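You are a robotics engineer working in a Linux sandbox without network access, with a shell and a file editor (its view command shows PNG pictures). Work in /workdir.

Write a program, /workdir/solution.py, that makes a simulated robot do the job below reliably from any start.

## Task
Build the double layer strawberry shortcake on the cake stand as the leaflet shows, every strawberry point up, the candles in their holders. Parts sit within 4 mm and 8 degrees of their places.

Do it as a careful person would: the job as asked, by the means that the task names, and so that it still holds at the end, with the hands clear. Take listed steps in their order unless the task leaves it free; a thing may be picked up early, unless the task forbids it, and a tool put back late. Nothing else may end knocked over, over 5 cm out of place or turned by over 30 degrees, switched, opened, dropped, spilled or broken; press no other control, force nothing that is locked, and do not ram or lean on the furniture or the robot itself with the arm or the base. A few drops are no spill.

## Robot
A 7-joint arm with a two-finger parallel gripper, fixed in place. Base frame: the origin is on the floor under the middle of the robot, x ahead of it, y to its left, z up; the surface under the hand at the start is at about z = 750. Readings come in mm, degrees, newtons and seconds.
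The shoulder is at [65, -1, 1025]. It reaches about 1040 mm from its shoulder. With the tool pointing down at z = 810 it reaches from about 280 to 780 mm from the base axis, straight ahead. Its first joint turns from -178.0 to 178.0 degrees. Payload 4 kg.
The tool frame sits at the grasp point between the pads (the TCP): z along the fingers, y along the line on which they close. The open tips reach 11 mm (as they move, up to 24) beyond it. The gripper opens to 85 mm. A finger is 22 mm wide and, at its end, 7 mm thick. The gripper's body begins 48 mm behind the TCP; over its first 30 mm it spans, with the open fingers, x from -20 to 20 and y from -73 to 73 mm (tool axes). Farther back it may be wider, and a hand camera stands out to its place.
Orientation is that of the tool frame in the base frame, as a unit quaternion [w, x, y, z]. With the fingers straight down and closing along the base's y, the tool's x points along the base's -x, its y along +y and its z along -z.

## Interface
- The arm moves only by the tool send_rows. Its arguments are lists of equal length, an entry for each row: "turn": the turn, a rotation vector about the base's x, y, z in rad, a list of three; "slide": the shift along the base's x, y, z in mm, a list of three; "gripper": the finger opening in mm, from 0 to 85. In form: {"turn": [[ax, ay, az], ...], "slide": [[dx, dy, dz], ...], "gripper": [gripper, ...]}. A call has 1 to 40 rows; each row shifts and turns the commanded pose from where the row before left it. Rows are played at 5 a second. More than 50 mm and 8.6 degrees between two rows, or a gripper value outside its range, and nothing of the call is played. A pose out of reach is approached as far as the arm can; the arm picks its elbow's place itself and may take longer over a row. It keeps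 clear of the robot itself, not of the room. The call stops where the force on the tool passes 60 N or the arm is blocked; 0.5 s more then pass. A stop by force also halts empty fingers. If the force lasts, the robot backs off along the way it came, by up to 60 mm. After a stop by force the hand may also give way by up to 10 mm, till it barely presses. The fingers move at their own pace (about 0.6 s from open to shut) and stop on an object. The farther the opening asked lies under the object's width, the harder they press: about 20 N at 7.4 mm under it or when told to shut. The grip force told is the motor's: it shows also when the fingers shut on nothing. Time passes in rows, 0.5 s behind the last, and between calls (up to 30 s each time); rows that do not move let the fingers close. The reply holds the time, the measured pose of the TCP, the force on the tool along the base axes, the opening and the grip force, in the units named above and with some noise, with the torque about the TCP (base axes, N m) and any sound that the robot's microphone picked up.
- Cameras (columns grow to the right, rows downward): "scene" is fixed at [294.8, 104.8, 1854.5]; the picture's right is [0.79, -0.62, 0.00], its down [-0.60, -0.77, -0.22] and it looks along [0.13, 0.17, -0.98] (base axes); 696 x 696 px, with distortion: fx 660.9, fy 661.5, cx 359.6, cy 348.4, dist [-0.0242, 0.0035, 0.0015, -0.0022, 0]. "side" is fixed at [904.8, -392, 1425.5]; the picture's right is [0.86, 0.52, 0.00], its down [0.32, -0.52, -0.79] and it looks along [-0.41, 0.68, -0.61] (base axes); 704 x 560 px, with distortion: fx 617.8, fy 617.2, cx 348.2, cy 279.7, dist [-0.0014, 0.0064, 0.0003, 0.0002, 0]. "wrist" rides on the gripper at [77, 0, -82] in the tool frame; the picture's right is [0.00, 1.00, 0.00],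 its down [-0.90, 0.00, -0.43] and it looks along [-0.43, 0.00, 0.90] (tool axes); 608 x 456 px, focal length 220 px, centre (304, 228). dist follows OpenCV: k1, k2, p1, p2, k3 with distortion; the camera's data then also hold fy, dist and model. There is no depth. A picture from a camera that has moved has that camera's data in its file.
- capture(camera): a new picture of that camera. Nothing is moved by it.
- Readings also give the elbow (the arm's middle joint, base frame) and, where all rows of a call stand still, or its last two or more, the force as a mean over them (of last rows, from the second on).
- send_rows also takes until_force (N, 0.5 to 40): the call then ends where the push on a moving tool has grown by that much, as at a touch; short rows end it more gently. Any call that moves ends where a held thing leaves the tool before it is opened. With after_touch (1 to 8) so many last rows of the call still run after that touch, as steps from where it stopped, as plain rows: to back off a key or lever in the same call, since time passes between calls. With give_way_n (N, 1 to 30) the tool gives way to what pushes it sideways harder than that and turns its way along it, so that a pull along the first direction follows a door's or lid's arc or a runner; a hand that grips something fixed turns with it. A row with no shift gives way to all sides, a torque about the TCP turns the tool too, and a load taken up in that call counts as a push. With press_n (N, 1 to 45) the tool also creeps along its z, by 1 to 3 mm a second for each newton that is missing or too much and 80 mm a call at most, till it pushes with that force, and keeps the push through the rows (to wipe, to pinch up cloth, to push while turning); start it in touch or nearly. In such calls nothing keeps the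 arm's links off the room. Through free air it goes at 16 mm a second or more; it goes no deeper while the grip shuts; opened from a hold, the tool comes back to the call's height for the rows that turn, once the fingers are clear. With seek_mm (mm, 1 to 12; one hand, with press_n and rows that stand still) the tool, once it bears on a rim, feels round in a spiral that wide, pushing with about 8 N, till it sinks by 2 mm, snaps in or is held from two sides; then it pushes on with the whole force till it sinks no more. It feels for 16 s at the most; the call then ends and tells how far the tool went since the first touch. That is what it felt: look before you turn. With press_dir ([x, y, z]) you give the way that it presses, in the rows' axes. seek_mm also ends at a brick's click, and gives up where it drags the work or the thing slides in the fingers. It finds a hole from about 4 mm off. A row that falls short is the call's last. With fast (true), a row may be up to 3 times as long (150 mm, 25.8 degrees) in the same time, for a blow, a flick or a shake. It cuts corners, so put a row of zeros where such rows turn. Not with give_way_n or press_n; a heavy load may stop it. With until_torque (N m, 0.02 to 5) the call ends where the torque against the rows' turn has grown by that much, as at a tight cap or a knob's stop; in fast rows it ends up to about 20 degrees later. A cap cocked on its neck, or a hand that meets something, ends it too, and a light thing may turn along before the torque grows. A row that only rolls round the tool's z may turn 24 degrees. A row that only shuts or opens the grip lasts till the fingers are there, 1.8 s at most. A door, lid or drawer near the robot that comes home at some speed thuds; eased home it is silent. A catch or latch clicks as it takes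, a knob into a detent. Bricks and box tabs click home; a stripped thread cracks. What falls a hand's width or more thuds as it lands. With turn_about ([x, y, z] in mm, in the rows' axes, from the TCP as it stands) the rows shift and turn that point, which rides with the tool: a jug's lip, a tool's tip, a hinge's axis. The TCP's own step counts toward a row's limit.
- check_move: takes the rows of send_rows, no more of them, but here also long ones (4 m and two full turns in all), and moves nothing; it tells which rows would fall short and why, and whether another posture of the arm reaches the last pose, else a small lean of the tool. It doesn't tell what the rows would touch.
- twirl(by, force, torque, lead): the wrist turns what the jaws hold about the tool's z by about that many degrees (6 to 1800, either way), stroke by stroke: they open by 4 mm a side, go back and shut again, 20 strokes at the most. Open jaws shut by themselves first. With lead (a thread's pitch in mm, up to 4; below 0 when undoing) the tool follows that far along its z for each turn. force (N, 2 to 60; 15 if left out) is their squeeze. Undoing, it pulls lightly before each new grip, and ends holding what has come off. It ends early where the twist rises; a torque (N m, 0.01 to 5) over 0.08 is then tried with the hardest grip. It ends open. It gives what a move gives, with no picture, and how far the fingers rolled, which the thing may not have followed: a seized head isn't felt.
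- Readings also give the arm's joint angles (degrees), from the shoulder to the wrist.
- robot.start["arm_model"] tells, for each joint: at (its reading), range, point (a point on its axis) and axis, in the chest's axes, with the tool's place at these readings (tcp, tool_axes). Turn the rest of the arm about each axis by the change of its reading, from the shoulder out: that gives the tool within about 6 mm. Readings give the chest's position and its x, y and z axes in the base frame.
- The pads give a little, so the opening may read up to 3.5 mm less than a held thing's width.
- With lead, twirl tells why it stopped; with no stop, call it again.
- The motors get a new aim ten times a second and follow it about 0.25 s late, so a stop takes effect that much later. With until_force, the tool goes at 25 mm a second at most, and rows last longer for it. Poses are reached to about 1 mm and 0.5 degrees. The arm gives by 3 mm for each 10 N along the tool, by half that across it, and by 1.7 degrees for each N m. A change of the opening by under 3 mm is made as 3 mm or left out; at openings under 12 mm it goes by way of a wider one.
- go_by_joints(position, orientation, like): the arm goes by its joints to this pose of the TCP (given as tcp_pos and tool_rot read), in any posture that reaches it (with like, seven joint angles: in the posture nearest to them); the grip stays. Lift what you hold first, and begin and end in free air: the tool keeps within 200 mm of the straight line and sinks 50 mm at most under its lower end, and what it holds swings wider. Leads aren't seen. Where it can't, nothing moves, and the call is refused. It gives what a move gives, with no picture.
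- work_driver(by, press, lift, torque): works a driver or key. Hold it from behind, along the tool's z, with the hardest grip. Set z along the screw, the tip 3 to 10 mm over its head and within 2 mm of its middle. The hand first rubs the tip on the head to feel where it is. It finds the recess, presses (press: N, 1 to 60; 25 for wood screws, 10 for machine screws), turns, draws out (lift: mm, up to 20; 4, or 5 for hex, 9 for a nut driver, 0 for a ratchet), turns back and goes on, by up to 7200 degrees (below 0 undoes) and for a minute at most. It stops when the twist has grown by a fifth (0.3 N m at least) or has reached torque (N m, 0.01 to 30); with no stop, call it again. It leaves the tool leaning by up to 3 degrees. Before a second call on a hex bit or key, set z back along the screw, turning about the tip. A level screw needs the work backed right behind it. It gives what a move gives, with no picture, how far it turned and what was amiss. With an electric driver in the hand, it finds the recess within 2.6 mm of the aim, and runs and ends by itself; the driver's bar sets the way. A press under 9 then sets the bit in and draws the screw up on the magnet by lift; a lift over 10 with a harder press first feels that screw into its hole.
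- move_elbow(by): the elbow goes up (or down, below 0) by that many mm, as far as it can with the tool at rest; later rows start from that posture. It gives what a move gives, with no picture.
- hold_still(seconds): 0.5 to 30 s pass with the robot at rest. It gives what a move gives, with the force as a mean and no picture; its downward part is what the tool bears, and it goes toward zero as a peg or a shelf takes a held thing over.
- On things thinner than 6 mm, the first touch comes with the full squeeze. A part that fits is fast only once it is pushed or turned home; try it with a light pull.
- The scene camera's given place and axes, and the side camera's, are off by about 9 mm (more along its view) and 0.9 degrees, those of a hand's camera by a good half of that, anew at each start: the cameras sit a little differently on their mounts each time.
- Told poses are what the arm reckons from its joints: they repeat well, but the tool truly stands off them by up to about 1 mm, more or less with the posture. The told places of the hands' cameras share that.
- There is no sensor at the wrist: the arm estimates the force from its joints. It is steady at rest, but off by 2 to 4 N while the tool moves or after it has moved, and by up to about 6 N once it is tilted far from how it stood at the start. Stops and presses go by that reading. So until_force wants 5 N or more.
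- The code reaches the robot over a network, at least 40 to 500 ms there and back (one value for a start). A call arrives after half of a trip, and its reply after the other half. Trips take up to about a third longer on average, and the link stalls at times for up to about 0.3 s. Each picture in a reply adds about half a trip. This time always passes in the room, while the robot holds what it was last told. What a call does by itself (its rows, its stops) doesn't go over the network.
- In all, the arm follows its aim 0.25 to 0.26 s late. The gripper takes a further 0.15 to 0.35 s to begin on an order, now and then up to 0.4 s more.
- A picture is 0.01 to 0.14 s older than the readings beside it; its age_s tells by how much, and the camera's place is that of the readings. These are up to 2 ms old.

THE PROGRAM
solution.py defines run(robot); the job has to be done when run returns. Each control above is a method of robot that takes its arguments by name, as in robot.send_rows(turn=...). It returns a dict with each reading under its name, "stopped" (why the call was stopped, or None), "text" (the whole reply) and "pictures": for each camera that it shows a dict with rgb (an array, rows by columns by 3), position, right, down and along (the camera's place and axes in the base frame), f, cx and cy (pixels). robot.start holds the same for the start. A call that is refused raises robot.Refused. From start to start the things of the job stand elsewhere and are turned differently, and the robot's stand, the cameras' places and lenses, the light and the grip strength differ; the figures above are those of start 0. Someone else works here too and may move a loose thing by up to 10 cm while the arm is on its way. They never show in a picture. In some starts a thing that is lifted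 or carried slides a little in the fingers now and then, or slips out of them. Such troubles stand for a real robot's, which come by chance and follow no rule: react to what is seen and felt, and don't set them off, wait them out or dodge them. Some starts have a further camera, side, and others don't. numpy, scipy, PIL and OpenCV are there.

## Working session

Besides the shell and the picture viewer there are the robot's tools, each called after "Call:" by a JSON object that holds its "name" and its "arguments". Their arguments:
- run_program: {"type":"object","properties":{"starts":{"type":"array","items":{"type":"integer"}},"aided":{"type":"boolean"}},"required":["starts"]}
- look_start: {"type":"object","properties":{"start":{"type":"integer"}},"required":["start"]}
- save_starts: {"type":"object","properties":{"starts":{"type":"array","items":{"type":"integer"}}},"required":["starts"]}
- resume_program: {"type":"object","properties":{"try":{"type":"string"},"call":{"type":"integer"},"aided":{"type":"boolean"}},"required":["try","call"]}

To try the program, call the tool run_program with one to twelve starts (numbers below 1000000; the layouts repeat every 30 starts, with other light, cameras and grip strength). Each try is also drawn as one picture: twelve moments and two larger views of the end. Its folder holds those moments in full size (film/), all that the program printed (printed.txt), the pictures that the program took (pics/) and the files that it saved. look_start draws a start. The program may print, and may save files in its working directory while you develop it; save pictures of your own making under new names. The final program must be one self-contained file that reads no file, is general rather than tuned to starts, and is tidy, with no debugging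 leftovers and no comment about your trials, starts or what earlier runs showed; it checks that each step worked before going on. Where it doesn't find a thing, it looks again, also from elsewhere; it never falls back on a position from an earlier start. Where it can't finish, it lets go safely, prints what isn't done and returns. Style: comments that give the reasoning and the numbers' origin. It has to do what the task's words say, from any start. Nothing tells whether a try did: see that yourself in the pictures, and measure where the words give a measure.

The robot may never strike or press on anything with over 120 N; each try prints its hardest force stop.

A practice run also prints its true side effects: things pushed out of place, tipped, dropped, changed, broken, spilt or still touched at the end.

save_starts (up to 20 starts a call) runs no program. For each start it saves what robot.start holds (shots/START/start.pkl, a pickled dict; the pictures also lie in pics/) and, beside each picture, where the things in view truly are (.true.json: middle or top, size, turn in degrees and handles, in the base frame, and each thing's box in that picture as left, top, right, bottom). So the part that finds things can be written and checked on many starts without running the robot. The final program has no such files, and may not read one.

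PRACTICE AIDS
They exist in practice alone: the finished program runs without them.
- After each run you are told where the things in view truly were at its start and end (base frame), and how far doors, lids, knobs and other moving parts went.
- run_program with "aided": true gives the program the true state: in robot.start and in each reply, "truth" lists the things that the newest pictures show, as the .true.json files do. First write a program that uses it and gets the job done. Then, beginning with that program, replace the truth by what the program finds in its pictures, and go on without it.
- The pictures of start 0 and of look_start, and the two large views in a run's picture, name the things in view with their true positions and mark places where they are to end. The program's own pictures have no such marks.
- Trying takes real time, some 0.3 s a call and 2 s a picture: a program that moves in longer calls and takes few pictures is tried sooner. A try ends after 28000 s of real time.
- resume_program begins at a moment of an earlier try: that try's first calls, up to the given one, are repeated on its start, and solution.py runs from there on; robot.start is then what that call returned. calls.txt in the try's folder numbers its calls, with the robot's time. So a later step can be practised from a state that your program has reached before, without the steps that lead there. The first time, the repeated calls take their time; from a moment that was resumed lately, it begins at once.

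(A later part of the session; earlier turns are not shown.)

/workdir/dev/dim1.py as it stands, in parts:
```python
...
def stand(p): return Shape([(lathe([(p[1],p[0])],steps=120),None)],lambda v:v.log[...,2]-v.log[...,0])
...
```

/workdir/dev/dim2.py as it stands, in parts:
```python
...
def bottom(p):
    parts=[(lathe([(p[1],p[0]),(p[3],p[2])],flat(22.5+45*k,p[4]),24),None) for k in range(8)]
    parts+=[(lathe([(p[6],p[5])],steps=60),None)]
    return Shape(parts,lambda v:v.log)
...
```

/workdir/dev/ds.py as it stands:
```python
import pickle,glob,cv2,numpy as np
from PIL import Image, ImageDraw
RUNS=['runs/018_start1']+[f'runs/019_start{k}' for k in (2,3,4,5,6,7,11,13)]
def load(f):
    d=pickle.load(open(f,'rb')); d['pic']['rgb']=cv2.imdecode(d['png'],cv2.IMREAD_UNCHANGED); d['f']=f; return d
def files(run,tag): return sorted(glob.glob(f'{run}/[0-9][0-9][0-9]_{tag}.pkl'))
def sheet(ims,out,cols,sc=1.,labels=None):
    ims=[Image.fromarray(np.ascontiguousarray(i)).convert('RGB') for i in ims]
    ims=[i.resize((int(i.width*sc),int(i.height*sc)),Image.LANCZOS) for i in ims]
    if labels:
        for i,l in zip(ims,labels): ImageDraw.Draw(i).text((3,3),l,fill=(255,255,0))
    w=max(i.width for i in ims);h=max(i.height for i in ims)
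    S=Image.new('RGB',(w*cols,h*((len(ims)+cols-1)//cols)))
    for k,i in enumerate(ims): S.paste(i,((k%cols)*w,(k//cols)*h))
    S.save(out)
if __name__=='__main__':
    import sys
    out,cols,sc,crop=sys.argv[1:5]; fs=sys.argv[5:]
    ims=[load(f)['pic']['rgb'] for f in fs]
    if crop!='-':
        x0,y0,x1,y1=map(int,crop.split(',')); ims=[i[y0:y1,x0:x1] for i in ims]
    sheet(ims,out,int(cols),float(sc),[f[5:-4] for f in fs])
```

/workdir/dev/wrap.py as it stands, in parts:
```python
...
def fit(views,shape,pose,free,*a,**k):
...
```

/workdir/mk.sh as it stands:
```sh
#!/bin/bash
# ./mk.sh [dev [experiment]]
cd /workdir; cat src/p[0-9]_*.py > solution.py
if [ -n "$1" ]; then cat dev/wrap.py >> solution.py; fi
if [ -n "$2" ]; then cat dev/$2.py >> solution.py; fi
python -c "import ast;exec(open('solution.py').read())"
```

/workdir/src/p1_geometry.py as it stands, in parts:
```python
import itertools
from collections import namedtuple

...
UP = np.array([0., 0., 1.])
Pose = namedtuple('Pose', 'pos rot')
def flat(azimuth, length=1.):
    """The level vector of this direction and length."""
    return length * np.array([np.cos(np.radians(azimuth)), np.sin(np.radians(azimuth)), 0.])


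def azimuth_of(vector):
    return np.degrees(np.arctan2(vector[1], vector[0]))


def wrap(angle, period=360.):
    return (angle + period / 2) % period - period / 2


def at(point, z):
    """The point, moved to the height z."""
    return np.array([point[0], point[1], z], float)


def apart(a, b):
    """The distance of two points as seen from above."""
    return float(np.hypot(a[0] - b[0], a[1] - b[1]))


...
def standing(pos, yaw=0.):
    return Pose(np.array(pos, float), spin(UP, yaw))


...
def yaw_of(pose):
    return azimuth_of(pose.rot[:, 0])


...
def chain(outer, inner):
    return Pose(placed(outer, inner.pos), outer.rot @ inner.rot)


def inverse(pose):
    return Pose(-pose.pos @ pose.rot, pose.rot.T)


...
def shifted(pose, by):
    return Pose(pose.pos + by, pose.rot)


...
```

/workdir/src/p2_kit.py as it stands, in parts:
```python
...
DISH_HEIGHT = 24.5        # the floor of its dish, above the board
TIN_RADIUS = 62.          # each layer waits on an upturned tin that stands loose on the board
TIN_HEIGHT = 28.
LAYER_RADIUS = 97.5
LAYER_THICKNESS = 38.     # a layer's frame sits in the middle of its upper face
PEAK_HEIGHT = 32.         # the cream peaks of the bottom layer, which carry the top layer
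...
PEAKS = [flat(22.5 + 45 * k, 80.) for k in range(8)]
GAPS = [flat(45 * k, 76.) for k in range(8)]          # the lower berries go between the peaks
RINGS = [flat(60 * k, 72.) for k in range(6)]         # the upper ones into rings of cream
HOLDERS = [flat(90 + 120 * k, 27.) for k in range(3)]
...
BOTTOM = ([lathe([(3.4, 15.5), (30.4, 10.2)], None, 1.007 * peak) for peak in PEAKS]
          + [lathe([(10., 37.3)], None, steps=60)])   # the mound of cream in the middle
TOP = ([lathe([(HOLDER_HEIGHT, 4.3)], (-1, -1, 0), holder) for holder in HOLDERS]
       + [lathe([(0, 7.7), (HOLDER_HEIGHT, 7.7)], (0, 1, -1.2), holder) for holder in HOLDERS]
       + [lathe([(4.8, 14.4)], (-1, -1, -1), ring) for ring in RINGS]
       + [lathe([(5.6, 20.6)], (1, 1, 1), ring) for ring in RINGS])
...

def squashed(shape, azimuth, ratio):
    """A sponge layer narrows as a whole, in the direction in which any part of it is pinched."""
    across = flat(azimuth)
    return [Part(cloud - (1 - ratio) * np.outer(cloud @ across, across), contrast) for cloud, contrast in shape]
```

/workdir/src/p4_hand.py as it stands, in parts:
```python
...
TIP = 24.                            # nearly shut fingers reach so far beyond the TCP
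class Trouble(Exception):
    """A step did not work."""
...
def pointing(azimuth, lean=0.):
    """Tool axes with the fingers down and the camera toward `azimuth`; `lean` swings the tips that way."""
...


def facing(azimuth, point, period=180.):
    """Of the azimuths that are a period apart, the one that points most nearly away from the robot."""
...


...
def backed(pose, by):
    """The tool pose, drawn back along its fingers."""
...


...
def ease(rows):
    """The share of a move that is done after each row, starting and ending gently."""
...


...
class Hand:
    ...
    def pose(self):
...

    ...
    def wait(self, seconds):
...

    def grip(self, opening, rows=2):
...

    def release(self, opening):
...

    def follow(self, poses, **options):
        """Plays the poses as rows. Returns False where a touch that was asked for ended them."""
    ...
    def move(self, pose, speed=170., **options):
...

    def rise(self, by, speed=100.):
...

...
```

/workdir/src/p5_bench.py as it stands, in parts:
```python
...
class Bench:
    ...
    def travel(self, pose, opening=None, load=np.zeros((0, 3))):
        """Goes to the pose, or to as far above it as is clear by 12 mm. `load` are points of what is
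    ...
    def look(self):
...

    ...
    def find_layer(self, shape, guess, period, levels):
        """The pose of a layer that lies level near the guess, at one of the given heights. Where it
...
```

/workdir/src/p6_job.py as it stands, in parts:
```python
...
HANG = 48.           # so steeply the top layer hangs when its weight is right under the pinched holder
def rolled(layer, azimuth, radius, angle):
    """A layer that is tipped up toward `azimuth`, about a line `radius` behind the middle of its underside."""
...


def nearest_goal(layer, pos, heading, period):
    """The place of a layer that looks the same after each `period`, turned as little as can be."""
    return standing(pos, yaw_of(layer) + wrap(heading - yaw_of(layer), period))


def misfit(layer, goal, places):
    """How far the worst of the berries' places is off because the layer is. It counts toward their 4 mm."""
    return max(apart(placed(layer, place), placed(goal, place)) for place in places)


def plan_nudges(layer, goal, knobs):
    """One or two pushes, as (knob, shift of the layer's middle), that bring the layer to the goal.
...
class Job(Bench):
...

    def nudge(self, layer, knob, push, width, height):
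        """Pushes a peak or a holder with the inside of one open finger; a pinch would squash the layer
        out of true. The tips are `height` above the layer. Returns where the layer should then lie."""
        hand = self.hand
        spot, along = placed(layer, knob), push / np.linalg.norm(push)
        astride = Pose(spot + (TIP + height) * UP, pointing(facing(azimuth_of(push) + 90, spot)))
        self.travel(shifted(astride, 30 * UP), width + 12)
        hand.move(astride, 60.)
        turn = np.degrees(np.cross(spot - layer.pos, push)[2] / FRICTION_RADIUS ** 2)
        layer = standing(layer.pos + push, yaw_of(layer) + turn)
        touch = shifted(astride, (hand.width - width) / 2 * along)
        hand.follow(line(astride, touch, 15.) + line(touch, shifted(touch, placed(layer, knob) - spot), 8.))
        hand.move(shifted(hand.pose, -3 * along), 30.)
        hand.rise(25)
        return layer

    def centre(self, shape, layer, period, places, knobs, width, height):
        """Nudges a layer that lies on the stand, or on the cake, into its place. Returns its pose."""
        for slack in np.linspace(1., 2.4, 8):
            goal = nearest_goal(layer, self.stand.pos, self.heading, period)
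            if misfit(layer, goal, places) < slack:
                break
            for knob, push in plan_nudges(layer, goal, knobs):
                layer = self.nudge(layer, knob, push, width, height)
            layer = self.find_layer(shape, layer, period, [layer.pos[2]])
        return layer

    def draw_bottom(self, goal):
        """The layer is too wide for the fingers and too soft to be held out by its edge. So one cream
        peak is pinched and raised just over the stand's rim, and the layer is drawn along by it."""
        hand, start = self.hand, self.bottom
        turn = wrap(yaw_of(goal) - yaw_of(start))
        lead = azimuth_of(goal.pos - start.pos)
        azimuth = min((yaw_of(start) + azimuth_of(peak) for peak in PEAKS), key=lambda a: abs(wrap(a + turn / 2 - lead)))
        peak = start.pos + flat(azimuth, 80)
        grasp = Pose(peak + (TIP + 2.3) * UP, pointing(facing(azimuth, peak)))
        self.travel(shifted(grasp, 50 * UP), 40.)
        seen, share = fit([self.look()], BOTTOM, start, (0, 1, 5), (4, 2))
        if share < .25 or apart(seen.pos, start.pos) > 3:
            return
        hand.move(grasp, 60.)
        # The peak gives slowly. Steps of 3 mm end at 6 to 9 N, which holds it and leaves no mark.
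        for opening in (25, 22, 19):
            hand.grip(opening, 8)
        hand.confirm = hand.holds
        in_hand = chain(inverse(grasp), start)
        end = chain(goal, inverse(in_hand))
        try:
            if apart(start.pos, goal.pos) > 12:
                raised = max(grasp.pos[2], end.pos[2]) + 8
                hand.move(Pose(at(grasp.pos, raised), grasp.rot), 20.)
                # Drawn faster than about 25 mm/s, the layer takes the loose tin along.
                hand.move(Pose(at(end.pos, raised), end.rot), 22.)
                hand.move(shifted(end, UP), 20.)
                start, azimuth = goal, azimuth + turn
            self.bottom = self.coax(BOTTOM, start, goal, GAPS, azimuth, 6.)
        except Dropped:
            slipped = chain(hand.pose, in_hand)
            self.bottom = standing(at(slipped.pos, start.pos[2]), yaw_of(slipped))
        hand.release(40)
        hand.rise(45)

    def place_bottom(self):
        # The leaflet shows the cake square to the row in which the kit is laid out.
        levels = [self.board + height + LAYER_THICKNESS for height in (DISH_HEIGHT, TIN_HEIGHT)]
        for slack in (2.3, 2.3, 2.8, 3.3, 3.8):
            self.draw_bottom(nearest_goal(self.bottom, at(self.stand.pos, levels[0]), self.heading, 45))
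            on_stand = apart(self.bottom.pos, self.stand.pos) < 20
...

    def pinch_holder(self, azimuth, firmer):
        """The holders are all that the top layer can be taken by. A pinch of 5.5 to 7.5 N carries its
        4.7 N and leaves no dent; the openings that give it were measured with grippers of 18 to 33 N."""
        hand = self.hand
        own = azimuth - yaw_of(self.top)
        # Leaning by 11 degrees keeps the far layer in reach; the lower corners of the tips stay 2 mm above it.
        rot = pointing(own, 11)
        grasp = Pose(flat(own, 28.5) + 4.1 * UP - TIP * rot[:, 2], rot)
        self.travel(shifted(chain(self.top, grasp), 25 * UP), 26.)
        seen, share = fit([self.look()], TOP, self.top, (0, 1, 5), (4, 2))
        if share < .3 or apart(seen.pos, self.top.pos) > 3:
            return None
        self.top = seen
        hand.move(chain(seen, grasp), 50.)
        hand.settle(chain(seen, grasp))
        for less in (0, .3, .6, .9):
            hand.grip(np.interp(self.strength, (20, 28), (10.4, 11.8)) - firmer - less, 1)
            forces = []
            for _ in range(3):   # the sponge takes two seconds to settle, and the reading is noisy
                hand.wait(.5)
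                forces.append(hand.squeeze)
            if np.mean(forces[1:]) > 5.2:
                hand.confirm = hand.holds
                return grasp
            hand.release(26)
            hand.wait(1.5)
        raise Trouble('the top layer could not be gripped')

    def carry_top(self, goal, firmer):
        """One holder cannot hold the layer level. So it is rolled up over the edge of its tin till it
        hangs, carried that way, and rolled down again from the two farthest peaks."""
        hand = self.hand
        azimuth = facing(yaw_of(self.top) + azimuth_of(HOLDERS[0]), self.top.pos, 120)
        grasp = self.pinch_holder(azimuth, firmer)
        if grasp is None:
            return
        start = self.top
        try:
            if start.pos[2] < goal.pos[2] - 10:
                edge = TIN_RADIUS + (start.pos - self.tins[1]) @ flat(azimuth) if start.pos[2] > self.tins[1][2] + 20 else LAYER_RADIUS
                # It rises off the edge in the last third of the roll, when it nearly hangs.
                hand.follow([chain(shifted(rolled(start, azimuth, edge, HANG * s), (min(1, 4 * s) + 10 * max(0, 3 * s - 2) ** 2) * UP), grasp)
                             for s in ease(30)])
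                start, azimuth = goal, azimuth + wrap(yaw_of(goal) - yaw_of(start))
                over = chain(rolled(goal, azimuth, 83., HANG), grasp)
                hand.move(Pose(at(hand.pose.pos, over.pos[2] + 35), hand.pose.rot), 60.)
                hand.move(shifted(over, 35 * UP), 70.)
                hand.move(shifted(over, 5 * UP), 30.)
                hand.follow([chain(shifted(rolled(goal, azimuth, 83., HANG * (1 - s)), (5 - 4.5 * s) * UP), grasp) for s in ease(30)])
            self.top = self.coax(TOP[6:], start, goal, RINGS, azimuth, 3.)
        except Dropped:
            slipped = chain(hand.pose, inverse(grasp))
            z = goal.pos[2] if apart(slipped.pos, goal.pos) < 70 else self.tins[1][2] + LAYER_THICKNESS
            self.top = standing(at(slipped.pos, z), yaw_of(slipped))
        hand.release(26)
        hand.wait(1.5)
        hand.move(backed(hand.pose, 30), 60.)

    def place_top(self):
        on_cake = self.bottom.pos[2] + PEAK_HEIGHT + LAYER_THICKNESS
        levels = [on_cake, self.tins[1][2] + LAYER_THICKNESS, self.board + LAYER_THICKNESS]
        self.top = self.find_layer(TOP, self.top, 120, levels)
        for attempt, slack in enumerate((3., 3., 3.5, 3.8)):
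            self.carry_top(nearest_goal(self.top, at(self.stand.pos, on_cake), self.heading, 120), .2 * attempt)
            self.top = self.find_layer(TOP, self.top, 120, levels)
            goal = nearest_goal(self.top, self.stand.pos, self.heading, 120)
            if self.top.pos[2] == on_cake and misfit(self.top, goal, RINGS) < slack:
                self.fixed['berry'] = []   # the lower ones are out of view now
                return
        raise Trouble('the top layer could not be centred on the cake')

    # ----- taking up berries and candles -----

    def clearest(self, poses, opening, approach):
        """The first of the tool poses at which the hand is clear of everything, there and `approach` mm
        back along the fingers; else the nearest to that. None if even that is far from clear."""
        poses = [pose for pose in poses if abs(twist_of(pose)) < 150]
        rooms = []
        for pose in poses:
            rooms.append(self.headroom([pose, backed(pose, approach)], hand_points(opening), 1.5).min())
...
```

```bash
cd /workdir && python - <<'E'
p='src/p6_job.py'; s=open(p).read()
a=s.index("    def draw_bottom(self"); b=s.index("    def pinch_holder(self")
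s=s[:a]+'''    def draw_bottom(self, goal):
        """The layer is too wide for the fingers and too soft to be held out by its edge. So one cream
        peak is pinched and raised just over the stand's rim, and the layer is drawn along by it."""
        hand, start = self.hand, self.bottom
        turn = wrap(yaw_of(goal) - yaw_of(start))
        lead = azimuth_of(goal.pos - start.pos)
        azimuth = min((yaw_of(start) + azimuth_of(peak) for peak in PEAKS), key=lambda a: abs(wrap(a + turn / 2 - lead)))
        peak = start.pos + flat(azimuth, 80)
        grasp = Pose(peak + (TIP + 2.3) * UP, pointing(facing(azimuth, peak)))
        self.travel(shifted(grasp, 50 * UP), 40.)
        seen, share = fit([self.look()], BOTTOM, start, (0, 1, 5), (4, 2))
        if share < .25 or apart(seen.pos, start.pos) > 3:
            return
        hand.move(grasp, 60.)
        # The peak gives slowly. Steps of 3 mm end at 6 to 9 N, which holds it and leaves no mark.
        for opening in (25, 22, 19):
            hand.grip(opening, 8)
        hand.confirm = hand.holds
        in_hand = chain(inverse(grasp), start)
        end = chain(goal, inverse(in_hand))
        raised = max(grasp.pos[2], end.pos[2]) + 8
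        with contextlib.suppress(Dropped):
            hand.move(Pose(at(grasp.pos, raised), grasp.rot), 20.)
            # Drawn faster than about 25 mm/s, the layer takes the loose tin along.
            hand.move(Pose(at(end.pos, raised), end.rot), 22.)
            hand.move(shifted(end, UP), 20.)
        left = chain(hand.pose, in_hand)
        self.bottom = standing(at(left.pos, goal.pos[2]), yaw_of(left))
        hand.release(40)
        hand.rise(45)

    def place_bottom(self):
        levels = [self.board + height + LAYER_THICKNESS for height in (DISH_HEIGHT, TIN_HEIGHT)]
        for _ in range(4):
            self.draw_bottom(self.goal_of(self.bottom, levels[0], 45))
            self.bottom = self.find_layer(BOTTOM, self.bottom, 45, levels[apart(self.bottom.pos, self.stand.pos) > 25:])
            if apart(self.bottom.pos, self.stand.pos) < 25:
                self.bottom = self.centre(BOTTOM, self.bottom, 45, GAPS, PEAKS, 26.5, 8.)
                return
        raise Trouble('the bottom layer could not be drawn onto the stand')

'''+s[b:]
a=s.index("    def carry_top(self"); b=s.index("    # ----- taking up berries")
s=s[:a]+'''    def carry_top(self, goal, firmer):
        """One holder cannot hold the layer level. So it is rolled up over the edge of its tin till it
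        hangs, carried that way, and rolled down again from the two farthest peaks."""
        hand = self.hand
        azimuth = facing(yaw_of(self.top) + azimuth_of(HOLDERS[0]), self.top.pos, 120)
        grasp = self.pinch_holder(azimuth, firmer)
        if grasp is None:
            return
        start = self.top
        edge = TIN_RADIUS + (start.pos - self.tins[1]) @ flat(azimuth) if start.pos[2] > self.tins[1][2] + 20 else LAYER_RADIUS
        with contextlib.suppress(Dropped):
            # It rises off the edge in the last third of the roll, when it nearly hangs.
            hand.follow([chain(shifted(rolled(start, azimuth, edge, HANG * s), (min(1, 4 * s) + 10 * max(0, 3 * s - 2) ** 2) * UP), grasp)
                         for s in ease(30)])
            azimuth += wrap(yaw_of(goal) - yaw_of(start))
            over = chain(rolled(goal, azimuth, 83., HANG), grasp)
            hand.move(Pose(at(hand.pose.pos, over.pos[2] + 35), hand.pose.rot), 60.)
            hand.move(shifted(over, 35 * UP), 70.)
            hand.move(shifted(over, 5 * UP), 30.)
            hand.follow([chain(shifted(rolled(goal, azimuth, 83., HANG * (1 - s)), (5 - 4.5 * s) * UP), grasp) for s in ease(30)])
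        left = chain(hand.pose, inverse(grasp))
        self.top = standing(at(left.pos, goal.pos[2] if apart(left.pos, goal.pos) < 70 else start.pos[2]), yaw_of(left))
        hand.release(26)
        hand.wait(1.5)
        hand.move(backed(hand.pose, 30), 60.)

    def place_top(self):
        on_cake = self.bottom.pos[2] + PEAK_HEIGHT + LAYER_THICKNESS
        levels = [on_cake, self.tins[1][2] + LAYER_THICKNESS, self.board + LAYER_THICKNESS]
        self.top = self.find_layer(TOP, self.top, 120, levels)
        for attempt in range(4):
            self.carry_top(self.goal_of(self.top, on_cake, 120), .2 * attempt)
            self.top = self.find_layer(TOP, self.top, 120, levels)
            if self.top.pos[2] == on_cake:
                self.fixed['berry'] = []   # the lower ones are out of view now
                self.top = self.centre(TOP, self.top, 120, RINGS, HOLDERS, 15.4, 6.)
                return
        raise Trouble('the top layer could not be carried onto the cake')

'''+s[b:]
a=s.index("def nearest_goal("); b=s.index("def misfit(")
s=s[:a]+s[b:]
s=s.replace('''    def nudge(self, layer''','''    def goal_of(self, layer, z, period):
        """The leaflet shows the cake square to the row in which the kit is laid out. A layer looks the
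        same after each `period`, so it is turned as little as can be."""
        return standing(at(self.stand.pos, z), yaw_of(layer) + wrap(self.heading - yaw_of(layer), period))

    def nudge(self, layer''')
s=s.replace('''        touch = shifted(astride, (hand.width - width) / 2 * along)
''','''        # Finger, arm and cream give by 2.4 mm together before the layer starts to slide.
        touch = shifted(astride, ((hand.width - width) / 2 + 2.4) * along)
''')
a=s.index("        for slack in np.linspace(1., 2.4, 8):"); b=s.index("    def draw_bottom(self")
s=s[:a]+'''        for slack in (1.2, 1.2, 1.4, 1.6, 1.8, 2., 2.4, 2.8, 3.2, 3.6):
            goal = self.goal_of(layer, layer.pos[2], period)
            if misfit(layer, goal, places) < slack:
                return layer
            for knob, push in plan_nudges(layer, goal, knobs):
                layer = self.nudge(layer, knob, push, width, height)
            layer = self.find_layer(shape, layer, period, [layer.pos[2]])
        raise Trouble('a layer could not be centred')

'''+s[b:]
open(p,'w').write(s)
p='src/p1_geometry.py'; s=open(p).read()
s=s.replace("import itertools\n","import contextlib\nimport itertools\n")
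open(p,'w').write(s)
p='src/p2_kit.py'; s=open(p).read()
s=s[:s.index("def squashed(")]
open(p,'w').write(s)
E
tail -5 src/p2_kit.py; ./mk.sh dev
```

```text
CANDLE = [lathe([(0, 2.), (3, 3.8), (65.5, 3.8), (68.5, 2.)], (1, -2, 1), steps=24)]
CANDLE_TOP = [lathe([(SOCKET_DEPTH, 3.85), (65.5, 3.8), (68.5, 2.)], (1, -2, 1), steps=24)]
CANDLE_END = [lathe([(0, 2.), (3, 3.8), (28, 3.8)], (1, -2, 1), steps=24)]
```

Call:
{"name": "run_program", "arguments": {"starts": [3], "aided": true}}

```text
start 3: the program ran to its end; ended at 566 s after 305 calls; force stops 0; side effects: cake berry5 broken; picture: runs/044_start3/film.png
truly, at the start (base frame, mm): cake stand middle [547.0, 365.0, 777.0], turned -45.0 degrees; bottom sponge layer middle [363.0, 584.0, 825.0], turned -35.0 degrees; top sponge layer middle [767.0, 181.0, 816.0], turned -35.0 degrees; hulled strawberry middle [298.0, 349.0, 777.0], turned -45.0 degrees; hulled strawberry middle [319.0, 421.0, 777.0], turned 2.0 degrees; hulled strawberry middle [244.0, 397.0, 777.0], turned 49.0 degrees; hulled strawberry middle [268.0, 471.0, 777.0], turned 96.0 degrees; hulled strawberry middle [196.0, 451.0, 777.0], turned 143.0 degrees; hulled strawberry middle [212.0, 518.0, 777.0], turned -170.0 degrees; hulled strawberry middle [148.0, 504.0, 777.0], turned -123.0 degrees; hulled strawberry middle [530.0, 114.0, 777.0], turned -76.0 degrees; hulled strawberry middle [600.0, 133.0, 777.0], turned -29.0 degrees; hulled strawberry middle [585.0, 67.0, 777.0], turned 18.0 degrees; hulled strawberry middle [650.0, 81.0, 777.0], turned 65.0 degrees; hulled strawberry middle [633.0, 14.0, 777.0], turned 112.0 degrees; hulled strawberry middle [705.0, 34.0, 777.0], turned 159.0 degrees
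truly, at the end (base frame, mm): cake stand middle [547.0, 365.0, 777.0], turned -45.0 degrees; bottom sponge layer middle [547.0, 365.0, 821.0], turned -45.0 degrees; top sponge layer middle [767.0, 181.0, 816.0], turned -35.0 degrees; hulled strawberry middle [298.0, 349.0, 777.0], turned -45.0 degrees; hulled strawberry middle [319.0, 421.0, 777.0], turned 2.0 degrees; hulled strawberry middle [244.0, 397.0, 777.0], turned 49.0 degrees; hulled strawberry middle [243.0, 450.0, 774.0], turned 147.0 degrees; hulled strawberry middle [362.0, 574.0, 801.0], turned -161.0 degrees; hulled strawberry middle [600.0, 418.0, 840.0], turned 157.0 degrees; hulled strawberry middle [624.0, 365.0, 840.0], turned -165.0 degrees; hulled strawberry middle [530.0, 114.0, 777.0], turned -76.0 degrees; hulled strawberry middle [600.0, 133.0, 777.0], turned -29.0 degrees; hulled strawberry middle [585.0, 67.0, 777.0], turned 18.0 degrees; hulled strawberry middle [650.0, 81.0, 777.0], turned 65.0 degrees; hulled strawberry middle [633.0, 14.0, 777.0], turned 112.0 degrees; hulled strawberry middle [705.0, 34.0, 777.0], turned 159.0 degrees
Stopped, as a place is out of reach. Not done: the eight lower berries, the top layer, the six upper berries, the candles, the last check
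The hand could not be taken away, as a place is out of reach.
```

```bash
cd /workdir && sed -n '/place_bottom/,$p' runs/044_start3/log.txt | cut -c1-170 | sed 's/tilt 0.0 //' | head -230
```

```text
> place_bottom c22 t59
#11 c24 t63 draw_bottom [405.8, 516.8, 904.8] w40.0/0.0 F [-0.7, -0.6, -0.2]
    fit draw_bottom BOTTOM [363.5 584.1 828. ] moved [ 0.2 -0.1  0. ] yaw 9.9 share 0.36 | vs truth [ 0.5  0.1 -0.5] tilt 0 yaw -35.0
  grip draw_bottom 25.0 -> 25.5/2.4 Fz 1.8
  grip draw_bottom 22.0 -> 22.8/3.9 Fz 2.2
  grip draw_bottom 19.0 -> 20.7/8.1 Fz 2.2
  grip draw_bottom 40.0 -> 40.5/0.2 Fz 1.0
#12 c37 t109 find_layer [494.7, 329.5, 935.8] w85.1/0.1 F [0.5, -0.6, -0.7]
    fit find_layer BOTTOM [542.7 362.5 824.5] moved [ 0. -0.  0.] yaw 3.5 share 0.67 | vs truth [-0.3 -0.5 -0. ] tilt 0 yaw -42.0
> nudge c37 t109 [-35.   71.9   0. ] [4.1 2.3 0. ]
  = nudge [546.9 364.8 824.5] yaw 0.1 axis [  0.   0. 100.] [([543.0, 363.0, 821.0], -42.0, 0)]
#13 c44 t128 find_layer [495.7, 331.0, 935.5] w85.1/0.1 F [-0.2, -0.2, -1.4]
    fit find_layer BOTTOM [547.6 365.5 824.5] moved [ 0. -0.  0.] yaw 0.1 share 0.62 | vs truth [-0.4  0.5 -0. ] tilt 0 yaw -45.0
> nudge c44 t128 [73.8 30.8  0. ] [-0.9 -0.7  0. ]
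  = nudge [546.7 364.8 824.5] yaw -0.1 axis [  0.   0. 100.] [([548.0, 365.0, 821.0], -45.0, 0)]
#14 c51 t146 find_layer [495.1, 330.7, 935.6] w85.1/0.0 F [1.8, -0.2, -0.2]
    fit find_layer BOTTOM [546.8 364.8 824.5] moved [ 0. -0.  0.] yaw -0.1 share 0.62 | vs truth [-0.2 -0.2 -0. ] tilt 0 yaw -45.0
> fill c51 t146
> place_berry c51 t146
#15 c53 t152 pick_berry [147.2, 504.1, 852.1] w40.5/0.0 F [0.4, -0.2, 0.5]
    fit pick_berry BERRY [147.4 504.  762. ] moved [0.1 0.2 0. ] yaw 0.0 share 0.88 | vs truth [-0.6  0.  -0. ] tilt 0
  grip take_berry 26.6 -> 27.1/1.0 Fz 1.4
#16 c61 t168 place_berry [622.6, 365.3, 900.2] w27.1/1.0 F [-1.6, -0.5, 0.0]
    fit place_berry BERRY [622.2 364.2 869.3] moved [-0.8 -0.9 -0. ] yaw -43.2 tilt 0.6 share 0.73 | vs truth [-1.   0.1 -0.7] tilt 0
    fit place_berry BOTTOM [546.9 364.2 824.5] moved [ 0.1 -0.6  0. ] yaw -0.1 share 0.40 | vs truth [-0.1 -0.8 -0. ] tilt 0 yaw -45.0
  grip place_berry 37.0 -> 36.8/0.1 Fz 1.3
#17 c69 t179 place_berry [623.1, 365.7, 901.0] w36.8/0.1 F [0.1, -0.6, -1.3]
    fit place_berry BERRY [623.6 365.3 824.5] moved [0.7 1.2 0. ] yaw 0.0 share 0.80 | vs truth [-0.4  0.3 -0.5] tilt 0
    fit place_berry BOTTOM [546.7 364.3 824.5] moved [-0.1 -0.5  0. ] yaw -0.1 share 0.45 | vs truth [-0.3 -0.7 -0. ] tilt 0 yaw -45.0
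  = error 1.51
> fill c69 t179
> place_berry c69 t179
#18 c71 t185 pick_berry [212.0, 518.5, 853.0] w40.0/0.1 F [0.5, -0.3, -0.1]
    fit pick_berry BERRY [212.4 517.9 762. ] moved [0.3 0.2 0. ] yaw 0.0 share 0.90 | vs truth [-0.6 -0.1 -0. ] tilt 0
  STOP take_berry stopped in row 5: the held thing left the tool; the commande [212.6, 517.3, 792.4] 26.5 0.2
  grip take_berry 37.4 -> 37.5/0.2 Fz 1.7
  grip take_berry 26.5 -> 26.9/0.8 Fz 1.6
#19 c81 t203 place_berry [600.7, 418.3, 900.1] w26.9/0.5 F [-1.3, 0.1, 0.5]
    fit place_berry BERRY [600.3 418.7 869.7] moved [-0.4 -0.2  0. ] yaw -33.1 tilt 0.4 share 0.74 | vs truth [-0.6  0.7 -0.3] tilt 0
    fit place_berry BOTTOM [546.5 364.8 824.5] moved [-0.3 -0.   0. ] yaw 0.2 share 0.37 | vs truth [-0.5 -0.2 -0. ] tilt 0 yaw -45.0
#20 c86 t209 shows_held [600.4, 417.9, 864.2] w26.9/0.2 F [-0.6, 0.7, 0.9]
    fit shows_held BERRY [599.  419.1 832.2] moved [-1.2  0.8 -1.6] yaw -33.1 tilt 0.8 share 0.64 | vs truth [-0.9  1.3 -1.8] tilt 1
  grip place_berry 37.0 -> 36.8/0.1 Fz 0.5
#21 c90 t214 place_berry [600.1, 418.3, 900.2] w36.8/0.0 F [-0.2, 0.1, -0.6]
    fit place_berry BERRY [599.7 418.  824.5] moved [-0.3 -0.6  0. ] yaw 0.0 share 0.62 | vs truth [-0.3  0.  -0.5] tilt 0
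    fit place_berry BOTTOM [546.4 364.7 824.5] moved [-0.3 -0.1  0. ] yaw 0.2 share 0.41 | vs truth [-0.6 -0.3 -0. ] tilt 0 yaw -45.0
  = error 0.65
> fill c90 t214
> place_berry c90 t214
#22 c92 t219 pick_berry [196.5, 451.0, 853.1] w39.6/0.0 F [1.4, 0.5, 0.9]
    fit pick_berry BERRY [196.4 450.8 762. ] moved [ 0.2 -0.   0. ] yaw 0.0 share 0.92 | vs truth [-0.6 -0.2 -0. ] tilt 0
  STOP take_berry stopped in row 5: the held thing left the tool; the commande [196.6, 450.3, 792.5] 26.5 0.0
  grip take_berry 37.4 -> 37.5/0.1 Fz 1.1
  grip take_berry 26.5 -> 26.5/0.1 Fz 1.1
  grip take_berry 37.4 -> 37.5/0.1 Fz 1.1
  grip take_berry 26.2 -> 26.5/0.0 Fz 1.1
  grip take_berry 37.4 -> 37.5/0.0 Fz 1.1
  grip take_berry 25.8 -> 25.5/0.4 Fz 1.1
  grip take_berry 37.4 -> 37.5/0.0 Fz 1.1
  RAISE place_berry Dropped('there was no berry between the fingers')
> recover_berry c105 t240
#23 c106 t240 find_stray [196.5, 451.4, 852.9] w37.5/0.1 F [-0.8, -0.5, -2.0]
> inspect c106 t240
#24 c108 t244 inspect [58.5, 407.6, 846.9] w59.6/0.1 F [1.1, 0.4, 0.1]
#25 c110 t247 inspect [194.8, 447.4, 846.1] w59.6/0.0 F [-2.0, -1.2, 0.6]
#26 c112 t250 inspect [259.5, 319.4, 846.9] w59.6/0.0 F [-0.9, 1.0, 0.2]
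  = inspect [196.4 449.7 762.5] yaw 0.1 axis [-0.1  8.6 99.6] [([197.0, 451.0, 777.0], 143.0, 0)]
> place_berry c112 t250
#27 c114 t254 pick_berry [196.5, 451.8, 853.6] w39.6/0.1 F [-0.8, -1.9, 0.3]
    fit pick_berry BERRY [196.3 451.6 762.5] moved [-0.   0.7  0. ] yaw 0.0 share 0.70 | vs truth [-0.7  0.6  0.5] tilt 0
  grip take_berry 26.6 -> 26.9/0.1 Fz 0.9
  grip take_berry 37.4 -> 37.5/0.0 Fz 0.8
  grip take_berry 26.5 -> 26.9/0.1 Fz 0.8
  grip take_berry 37.4 -> 37.5/0.0 Fz 0.7
  grip take_berry 26.2 -> 26.0/0.0 Fz 0.8
  grip take_berry 37.4 -> 38.0/0.1 Fz 0.8
  grip take_berry 25.8 -> 26.0/0.0 Fz 0.8
  grip take_berry 37.4 -> 38.0/0.0 Fz 0.8
  RAISE place_berry Dropped('there was no berry between the fingers')
> recover_berry c127 t275
#28 c128 t275 find_stray [196.3, 452.3, 854.0] w38.0/0.1 F [-0.8, -1.3, -1.9]
> inspect c128 t275
#29 c130 t279 inspect [57.9, 408.2, 846.8] w60.0/0.0 F [0.8, 0.8, -0.5]
#30 c132 t282 inspect [193.8, 447.4, 846.1] w60.0/0.2 F [-1.6, -0.3, -0.7]
#31 c134 t284 inspect [259.1, 321.7, 846.9] w60.0/0.2 F [-1.0, 1.1, 0.7]
  = inspect [195.8 451.1 762.5] yaw 0.0 axis [-0.4  7.  99.8] [([196.0, 452.0, 777.0], 143.0, 0)]
> place_berry c134 t284
#32 c136 t288 pick_berry [195.6, 452.0, 853.7] w40.0/0.1 F [1.1, -2.1, 1.4]
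    fit pick_berry BERRY [195.8 452.6 762.4] moved [0.1 0.5 0. ] yaw 0.0 share 0.70 | vs truth [-0.2  0.6  0.4] tilt 0
  grip take_berry 26.6 -> 26.9/0.2 Fz -0.2
  grip take_berry 37.4 -> 38.0/0.0 Fz -0.2
  grip take_berry 26.5 -> 26.9/0.1 Fz -0.3
  grip take_berry 37.4 -> 38.0/0.1 Fz -0.3
  grip take_berry 26.2 -> 26.0/0.1 Fz -0.2
  grip take_berry 37.4 -> 38.0/0.1 Fz -0.3
  grip take_berry 25.8 -> 26.0/0.1 Fz -0.2
  grip take_berry 37.4 -> 38.0/0.1 Fz -0.2
  RAISE place_berry Dropped('there was no berry between the fingers')
> recover_berry c149 t310
#33 c150 t310 find_stray [196.3, 452.0, 853.0] w38.0/0.1 F [-0.2, -0.4, -0.6]
> inspect c150 t310
#34 c152 t313 inspect [57.0, 411.2, 845.9] w60.0/0.0 F [1.6, -0.4, 0.3]
#35 c154 t316 inspect [194.0, 449.4, 846.7] w60.0/0.0 F [-2.7, 0.8, 0.9]
#36 c156 t319 inspect [258.4, 323.2, 846.9] w60.0/0.0 F [-0.5, 1.7, -0.3]
  = inspect [195.2 452.9 762.5] yaw 0.0 axis [-2.1  6.4 99.8] [([195.0, 454.0, 777.0], 142.0, 0)]
> place_berry c156 t319
#37 c158 t323 pick_berry [195.4, 453.5, 853.4] w40.0/0.0 F [-0.1, -1.4, 0.2]
    fit pick_berry BERRY [194.7 454.3 762.5] moved [-0.2  0.6  0. ] yaw 0.0 share 0.70 | vs truth [-0.3  0.3  0.5] tilt 0
  grip take_berry 26.6 -> 26.9/0.0 Fz -0.3
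  grip take_berry 37.4 -> 38.0/0.0 Fz -0.3
  grip take_berry 26.5 -> 26.9/0.0 Fz -0.2
  grip take_berry 37.4 -> 38.0/0.1 Fz -0.3
  grip take_berry 26.2 -> 26.0/0.1 Fz -0.2
  grip take_berry 37.4 -> 38.0/0.1 Fz -0.3
  grip take_berry 25.8 -> 26.0/0.0 Fz -0.2
  grip take_berry 37.4 -> 38.0/0.2 Fz -0.2
  RAISE place_berry Dropped('there was no berry between the fingers')
> recover_berry c169 t341
#38 c170 t341 find_stray [194.6, 454.5, 853.3] w38.0/0.1 F [0.5, 0.2, -0.9]
> inspect c170 t341
#39 c172 t345 inspect [56.5, 411.5, 846.6] w60.0/0.1 F [0.7, -0.4, -0.1]
#40 c174 t348 inspect [193.9, 449.7, 846.6] w60.0/0.1 F [-2.3, -0.2, -0.2]
#41 c176 t351 inspect [258.9, 324.8, 846.5] w60.0/0.0 F [-2.3, 0.7, -0.1]
  = inspect [194.6 453.9 762.3] yaw -0.0 axis [-1.6  6.5 99.8] [([195.0, 455.0, 777.0], 142.0, 0)]
> place_berry c176 t351
#42 c178 t355 pick_berry [194.4, 454.9, 852.7] w40.0/0.1 F [1.1, -1.5, 1.1]
    fit pick_berry BERRY [194.4 455.4 762.3] moved [0.1 0.7 0. ] yaw 0.0 share 0.67 | vs truth [-0.6  0.4  0.3] tilt 0
  grip take_berry 26.6 -> 26.9/0.1 Fz 1.0
  grip take_berry 37.4 -> 38.0/0.0 Fz 0.9
  grip take_berry 26.5 -> 26.9/0.1 Fz 0.9
  grip take_berry 37.4 -> 38.0/0.0 Fz 0.9
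  grip take_berry 26.2 -> 26.0/0.1 Fz 0.8
  grip take_berry 37.4 -> 37.3/0.1 Fz 0.9
  grip take_berry 25.8 -> 26.0/0.1 Fz 0.8
  grip take_berry 37.4 -> 37.3/0.0 Fz 0.9
  RAISE place_berry Dropped('there was no berry between the fingers')
> recover_berry c191 t376
#43 c192 t376 find_stray [194.0, 455.2, 854.4] w37.3/0.2 F [-0.2, -0.6, -1.6]
> inspect c192 t376
#44 c194 t380 inspect [56.2, 411.6, 846.4] w60.0/0.0 F [0.4, 0.8, 1.1]
#45 c196 t383 inspect [192.6, 452.1, 845.9] w60.0/0.1 F [-2.0, -0.3, 1.0]
#46 c198 t386 inspect [258.1, 325.8, 846.2] w60.0/0.1 F [0.1, 0.1, -0.4]
  = inspect [193.8 454.8 762.5] yaw 0.1 axis [-0.6  8.3 99.7] [([194.0, 456.0, 777.0], 142.0, 0)]
> place_berry c198 t386
#47 c200 t390 pick_berry [193.2, 455.4, 853.3] w40.0/0.1 F [0.7, -0.8, 1.1]
    fit pick_berry BERRY [193.9 456.6 762.5] moved [0.1 0.8 0. ] yaw 0.0 share 0.65 | vs truth [-0.1  0.6  0.5] tilt 0
  grip take_berry 26.6 -> 27.1/0.1 Fz 1.0
  grip take_berry 37.4 -> 37.3/0.1 Fz 1.0
  grip take_berry 26.5 -> 26.0/0.1 Fz 1.1
  grip take_berry 37.4 -> 37.3/0.0 Fz 1.1
  grip take_berry 26.2 -> 26.0/0.0 Fz 1.0
  grip take_berry 37.4 -> 37.3/0.0 Fz 1.0
  grip take_berry 25.8 -> 26.0/0.3 Fz 1.1
  grip take_berry 37.4 -> 37.3/0.0 Fz 1.1
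  RAISE place_berry Dropped('there was no berry between the fingers')
> recover_berry c212 t409
#48 c213 t409 find_stray [193.5, 456.5, 853.8] w37.3/0.0 F [-0.6, -0.7, -0.5]
> inspect c213 t409
#49 c215 t413 inspect [56.0, 412.6, 846.7] w60.0/0.2 F [1.2, 0.7, -0.5]
#50 c217 t416 inspect [192.2, 452.6, 846.3] w60.0/0.0 F [-0.9, -0.7, 0.1]
#51 c219 t418 inspect [258.6, 327.0, 846.5] w60.0/0.1 F [0.5, 0.7, 0.7]
  = inspect [193.4 455.9 762.3] yaw 0.1 axis [-1.2  7.3 99.7] [([194.0, 457.0, 777.0], 141.0, 0)]
> place_berry c219 t418
#52 c221 t422 pick_berry [192.5, 456.7, 852.8] w40.0/0.1 F [-0.3, -1.8, 0.0]
    fit pick_berry BERRY [193.3 457.3 762.3] moved [0.1 0.5 0. ] yaw 0.0 share 0.71 | vs truth [-0.7  0.3  0.3] tilt 0
  grip take_berry 26.6 -> 27.1/0.0 Fz -0.3
  grip take_berry 37.4 -> 37.3/0.1 Fz -0.3
  grip take_berry 26.5 -> 26.0/0.2 Fz -0.3
  grip take_berry 37.4 -> 37.3/0.1 Fz -0.3
  grip take_berry 26.2 -> 26.0/0.0 Fz -0.3
  grip take_berry 37.4 -> 37.3/0.1 Fz -0.4
  grip take_berry 25.8 -> 26.0/0.1 Fz -0.4
  grip take_berry 37.4 -> 37.3/0.1 Fz -0.4
  RAISE place_berry Dropped('there was no berry between the fingers')
> recover_berry c234 t444
#53 c235 t444 find_stray [192.4, 457.3, 852.8] w37.3/0.0 F [0.2, -1.4, -0.1]
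> inspect c235 t444
#54 c237 t447 inspect [56.3, 412.8, 847.3] w60.0/0.1 F [0.9, 1.1, -0.4]
#55 c239 t450 inspect [191.7, 453.7, 846.0] w60.5/0.1 F [-0.2, -0.9, 0.7]
#56 c241 t453 inspect [258.1, 327.3, 846.9] w60.0/0.0 F [-1.1, 1.6, 0.4]
  = inspect [193.1 456.4 762.6] yaw 0.0 axis [-0.3  7.5 99.7] [([194.0, 457.0, 777.0], 141.0, 0)]
> place_berry c241 t453
#57 c243 t457 pick_berry [192.9, 457.0, 853.8] w40.0/0.0 F [0.0, -2.3, 0.6]
    fit pick_berry BERRY [193.3 458.3 762.6] moved [0.2 0.9 0. ] yaw 0.0 share 0.70 | vs truth [-0.7  1.3  0.6] tilt 0
  grip take_berry 26.6 -> 26.5/0.2 Fz 0.8
  grip take_berry 37.4 -> 37.3/0.0 Fz 0.8
  grip take_berry 26.5 -> 26.5/0.1 Fz 0.8
  grip take_berry 37.4 -> 37.3/0.1 Fz 0.6
  grip take_berry 26.2 -> 26.5/0.0 Fz 0.7
  grip take_berry 37.4 -> 37.3/0.1 Fz 0.8
  grip take_berry 25.8 -> 26.5/0.1 Fz 0.8
  grip take_berry 37.4 -> 37.3/0.1 Fz 0.8
  RAISE place_berry Dropped('there was no berry between the fingers')
> recover_berry c253 t474
#58 c254 t474 find_stray [193.9, 458.2, 853.5] w37.3/0.1 F [-0.5, -0.8, -0.7]
> inspect c254 t474
#59 c256 t478 inspect [54.2, 414.2, 846.4] w60.5/0.1 F [0.2, 0.2, 0.5]
#60 c258 t480 inspect [191.0, 453.5, 846.2] w60.5/0.2 F [-2.0, -1.1, 1.3]
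#61 c260 t483 inspect [257.7, 328.4, 846.8] w60.5/0.1 F [-0.3, 0.1, 0.4]
  = inspect [192.5 457.4 762.2] yaw 0.0 axis [ 1.9  4.9 99.9] [([193.0, 458.0, 777.0], 141.0, 0)]
> place_berry c260 t483
#62 c262 t487 pick_berry [193.1, 458.4, 853.2] w40.5/0.1 F [0.8, -2.5, 0.3]
    fit pick_berry BERRY [192.7 458.5 762.2] moved [-0.1  0.4  0. ] yaw 0.0 share 0.67 | vs truth [-0.3  0.5  0.2] tilt 0
  grip take_berry 26.6 -> 26.5/0.0 Fz 0.1
  grip take_berry 37.4 -> 37.3/0.0 Fz 0.1
  grip take_berry 26.5 -> 26.5/0.0 Fz 0.1
  grip take_berry 37.4 -> 37.3/0.1 Fz 0.1
  grip take_berry 26.2 -> 26.5/0.1 Fz 0.1
  grip take_berry 37.4 -> 37.3/0.0 Fz 0.1
  grip take_berry 25.8 -> 25.5/0.3 Fz 0.3
  grip take_berry 37.4 -> 37.5/0.0 Fz 0.2
  RAISE place_berry Dropped('there was no berry between the fingers')
> recover_berry c275 t509
#63 c276 t509 find_stray [192.5, 458.5, 853.3] w37.5/0.1 F [-0.2, -0.5, 1.0]
> inspect c276 t509
#64 c278 t512 inspect [54.3, 413.3, 846.6] w60.5/0.0 F [1.1, 0.1, 0.3]
#65 c280 t515 inspect [190.7, 454.1, 846.5] w60.5/0.1 F [-1.1, -0.9, 0.5]
#66 c282 t518 inspect [256.9, 328.8, 846.6] w60.5/0.1 F [-0.6, 0.8, 0.6]
  = inspect [194.9 451.7 781. ] yaw 13.3 axis [-22.7  70.9 -66.7] [([193.0, 459.0, 777.0], 140.0, 0)]
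  grip take_berry 26.6 -> 27.6/1.9 Fz 1.2
> put_on_tin c290 t532
  grip put_on_tin 39.6 -> 39.1/0.2 Fz 3.5
#67 c296 t549 put_on_tin [330.0, 532.0, 901.1] w85.1/0.0 F [0.1, 0.0, 0.1]
#68 c297 t549 find_stray [330.0, 532.0, 901.1] w85.1/0.0 F [0.1, 0.0, 0.1]
> inspect c297 t549
#69 c299 t552 inspect [216.9, 552.8, 873.8] w60.5/0.0 F [1.3, -0.1, 0.7]
#70 c301 t555 inspect [358.0, 570.7, 874.8] w60.5/0.1 F [-1.6, -0.8, 1.5]
#71 c303 t558 inspect [404.0, 436.0, 874.8] w60.5/0.0 F [0.5, -0.2, 1.4]
  = inspect [369.4 585.5 808.6] yaw -33.7 axis [-53.1 -71.3 -45.7] [([362.0, 574.0, 801.0], -161.0, 113)]
  RAISE recover_berry Trouble('a place is out of reach')
```

```bash
cd /workdir && python dev/ds.py view/a.png 4 2.2 220,120,390,300 runs/044_start3/018_*.pkl runs/044_start3/019_*.pkl runs/044_start3/020_*.pkl runs/044_start3/021_*.pkl runs/044_start3/022_*.pkl runs/044_start3/023_*.pkl runs/044_start3/027_*.pkl runs/044_start3/062_*.pkl; sed -n 70,106p runs/044_start3/calls.txt | tr '\n' ';'; ls runs/040_start3; head -30 runs/040_start3/log.txt | cut -c1-200; ls -t dev | head
```

```text
70 184.9 s send_rows;71 185.2 s capture;72 187.4 s send_rows;73 188.6 s send_rows;74 189.8 s send_rows;75 191.1 s send_rows;76 193.0 s send_rows;77 194.4 s send_rows;78 196.4 s send_rows;79 197.8 s send_rows;80 203.1 s send_rows;81 203.2 s capture;82 205.5 s send_rows;83 206.7 s send_rows;84 207.9 s send_rows;85 209.1 s send_rows;86 209.2 s capture;87 210.8 s send_rows;88 212.2 s send_rows;89 214.0 s send_rows;90 214.1 s capture;91 219.3 s send_rows;92 219.4 s capture;93 221.6 s send_rows;94 222.8 s send_rows;95 224.1 s send_rows;96 225.2 s send_rows;97 227.7 s send_rows;98 229.1 s send_rows;99 231.1 s send_rows;100 232.5 s send_rows;101 234.5 s send_rows;102 235.7 s send_rows;103 237.5 s send_rows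;104 238.9 s send_rows;105 240.5 s send_rows;106 240.6 s capture;calls.txt
film
film.png
log.txt
pics
printed.txt
solution.py
F 21.0
A n60 force q [0.4 0.6 0.8 1.  1.2 1.6] width q [26.9 27.1 27.1 27.1 27.6]
B n60 force q [0.4 0.5 1.  1.3 1.5 2. ] width q [26.9 26.9 26.9 27.1 27.6]
C n60 force q [0.  0.  0.7 1.  1.2 1.7] width q [27.1 27.1 27.1 27.1 27.6]
D n60 force q [0.5 0.7 1.2 1.4 1.5 1.8] width q [26.9 26.9 26.9 26.9 27.6]

e1.py
wrap.py
v1.py
s2.py
s1.py
g3.py
g2.py
g1.py
f1.py
dim4.py
```

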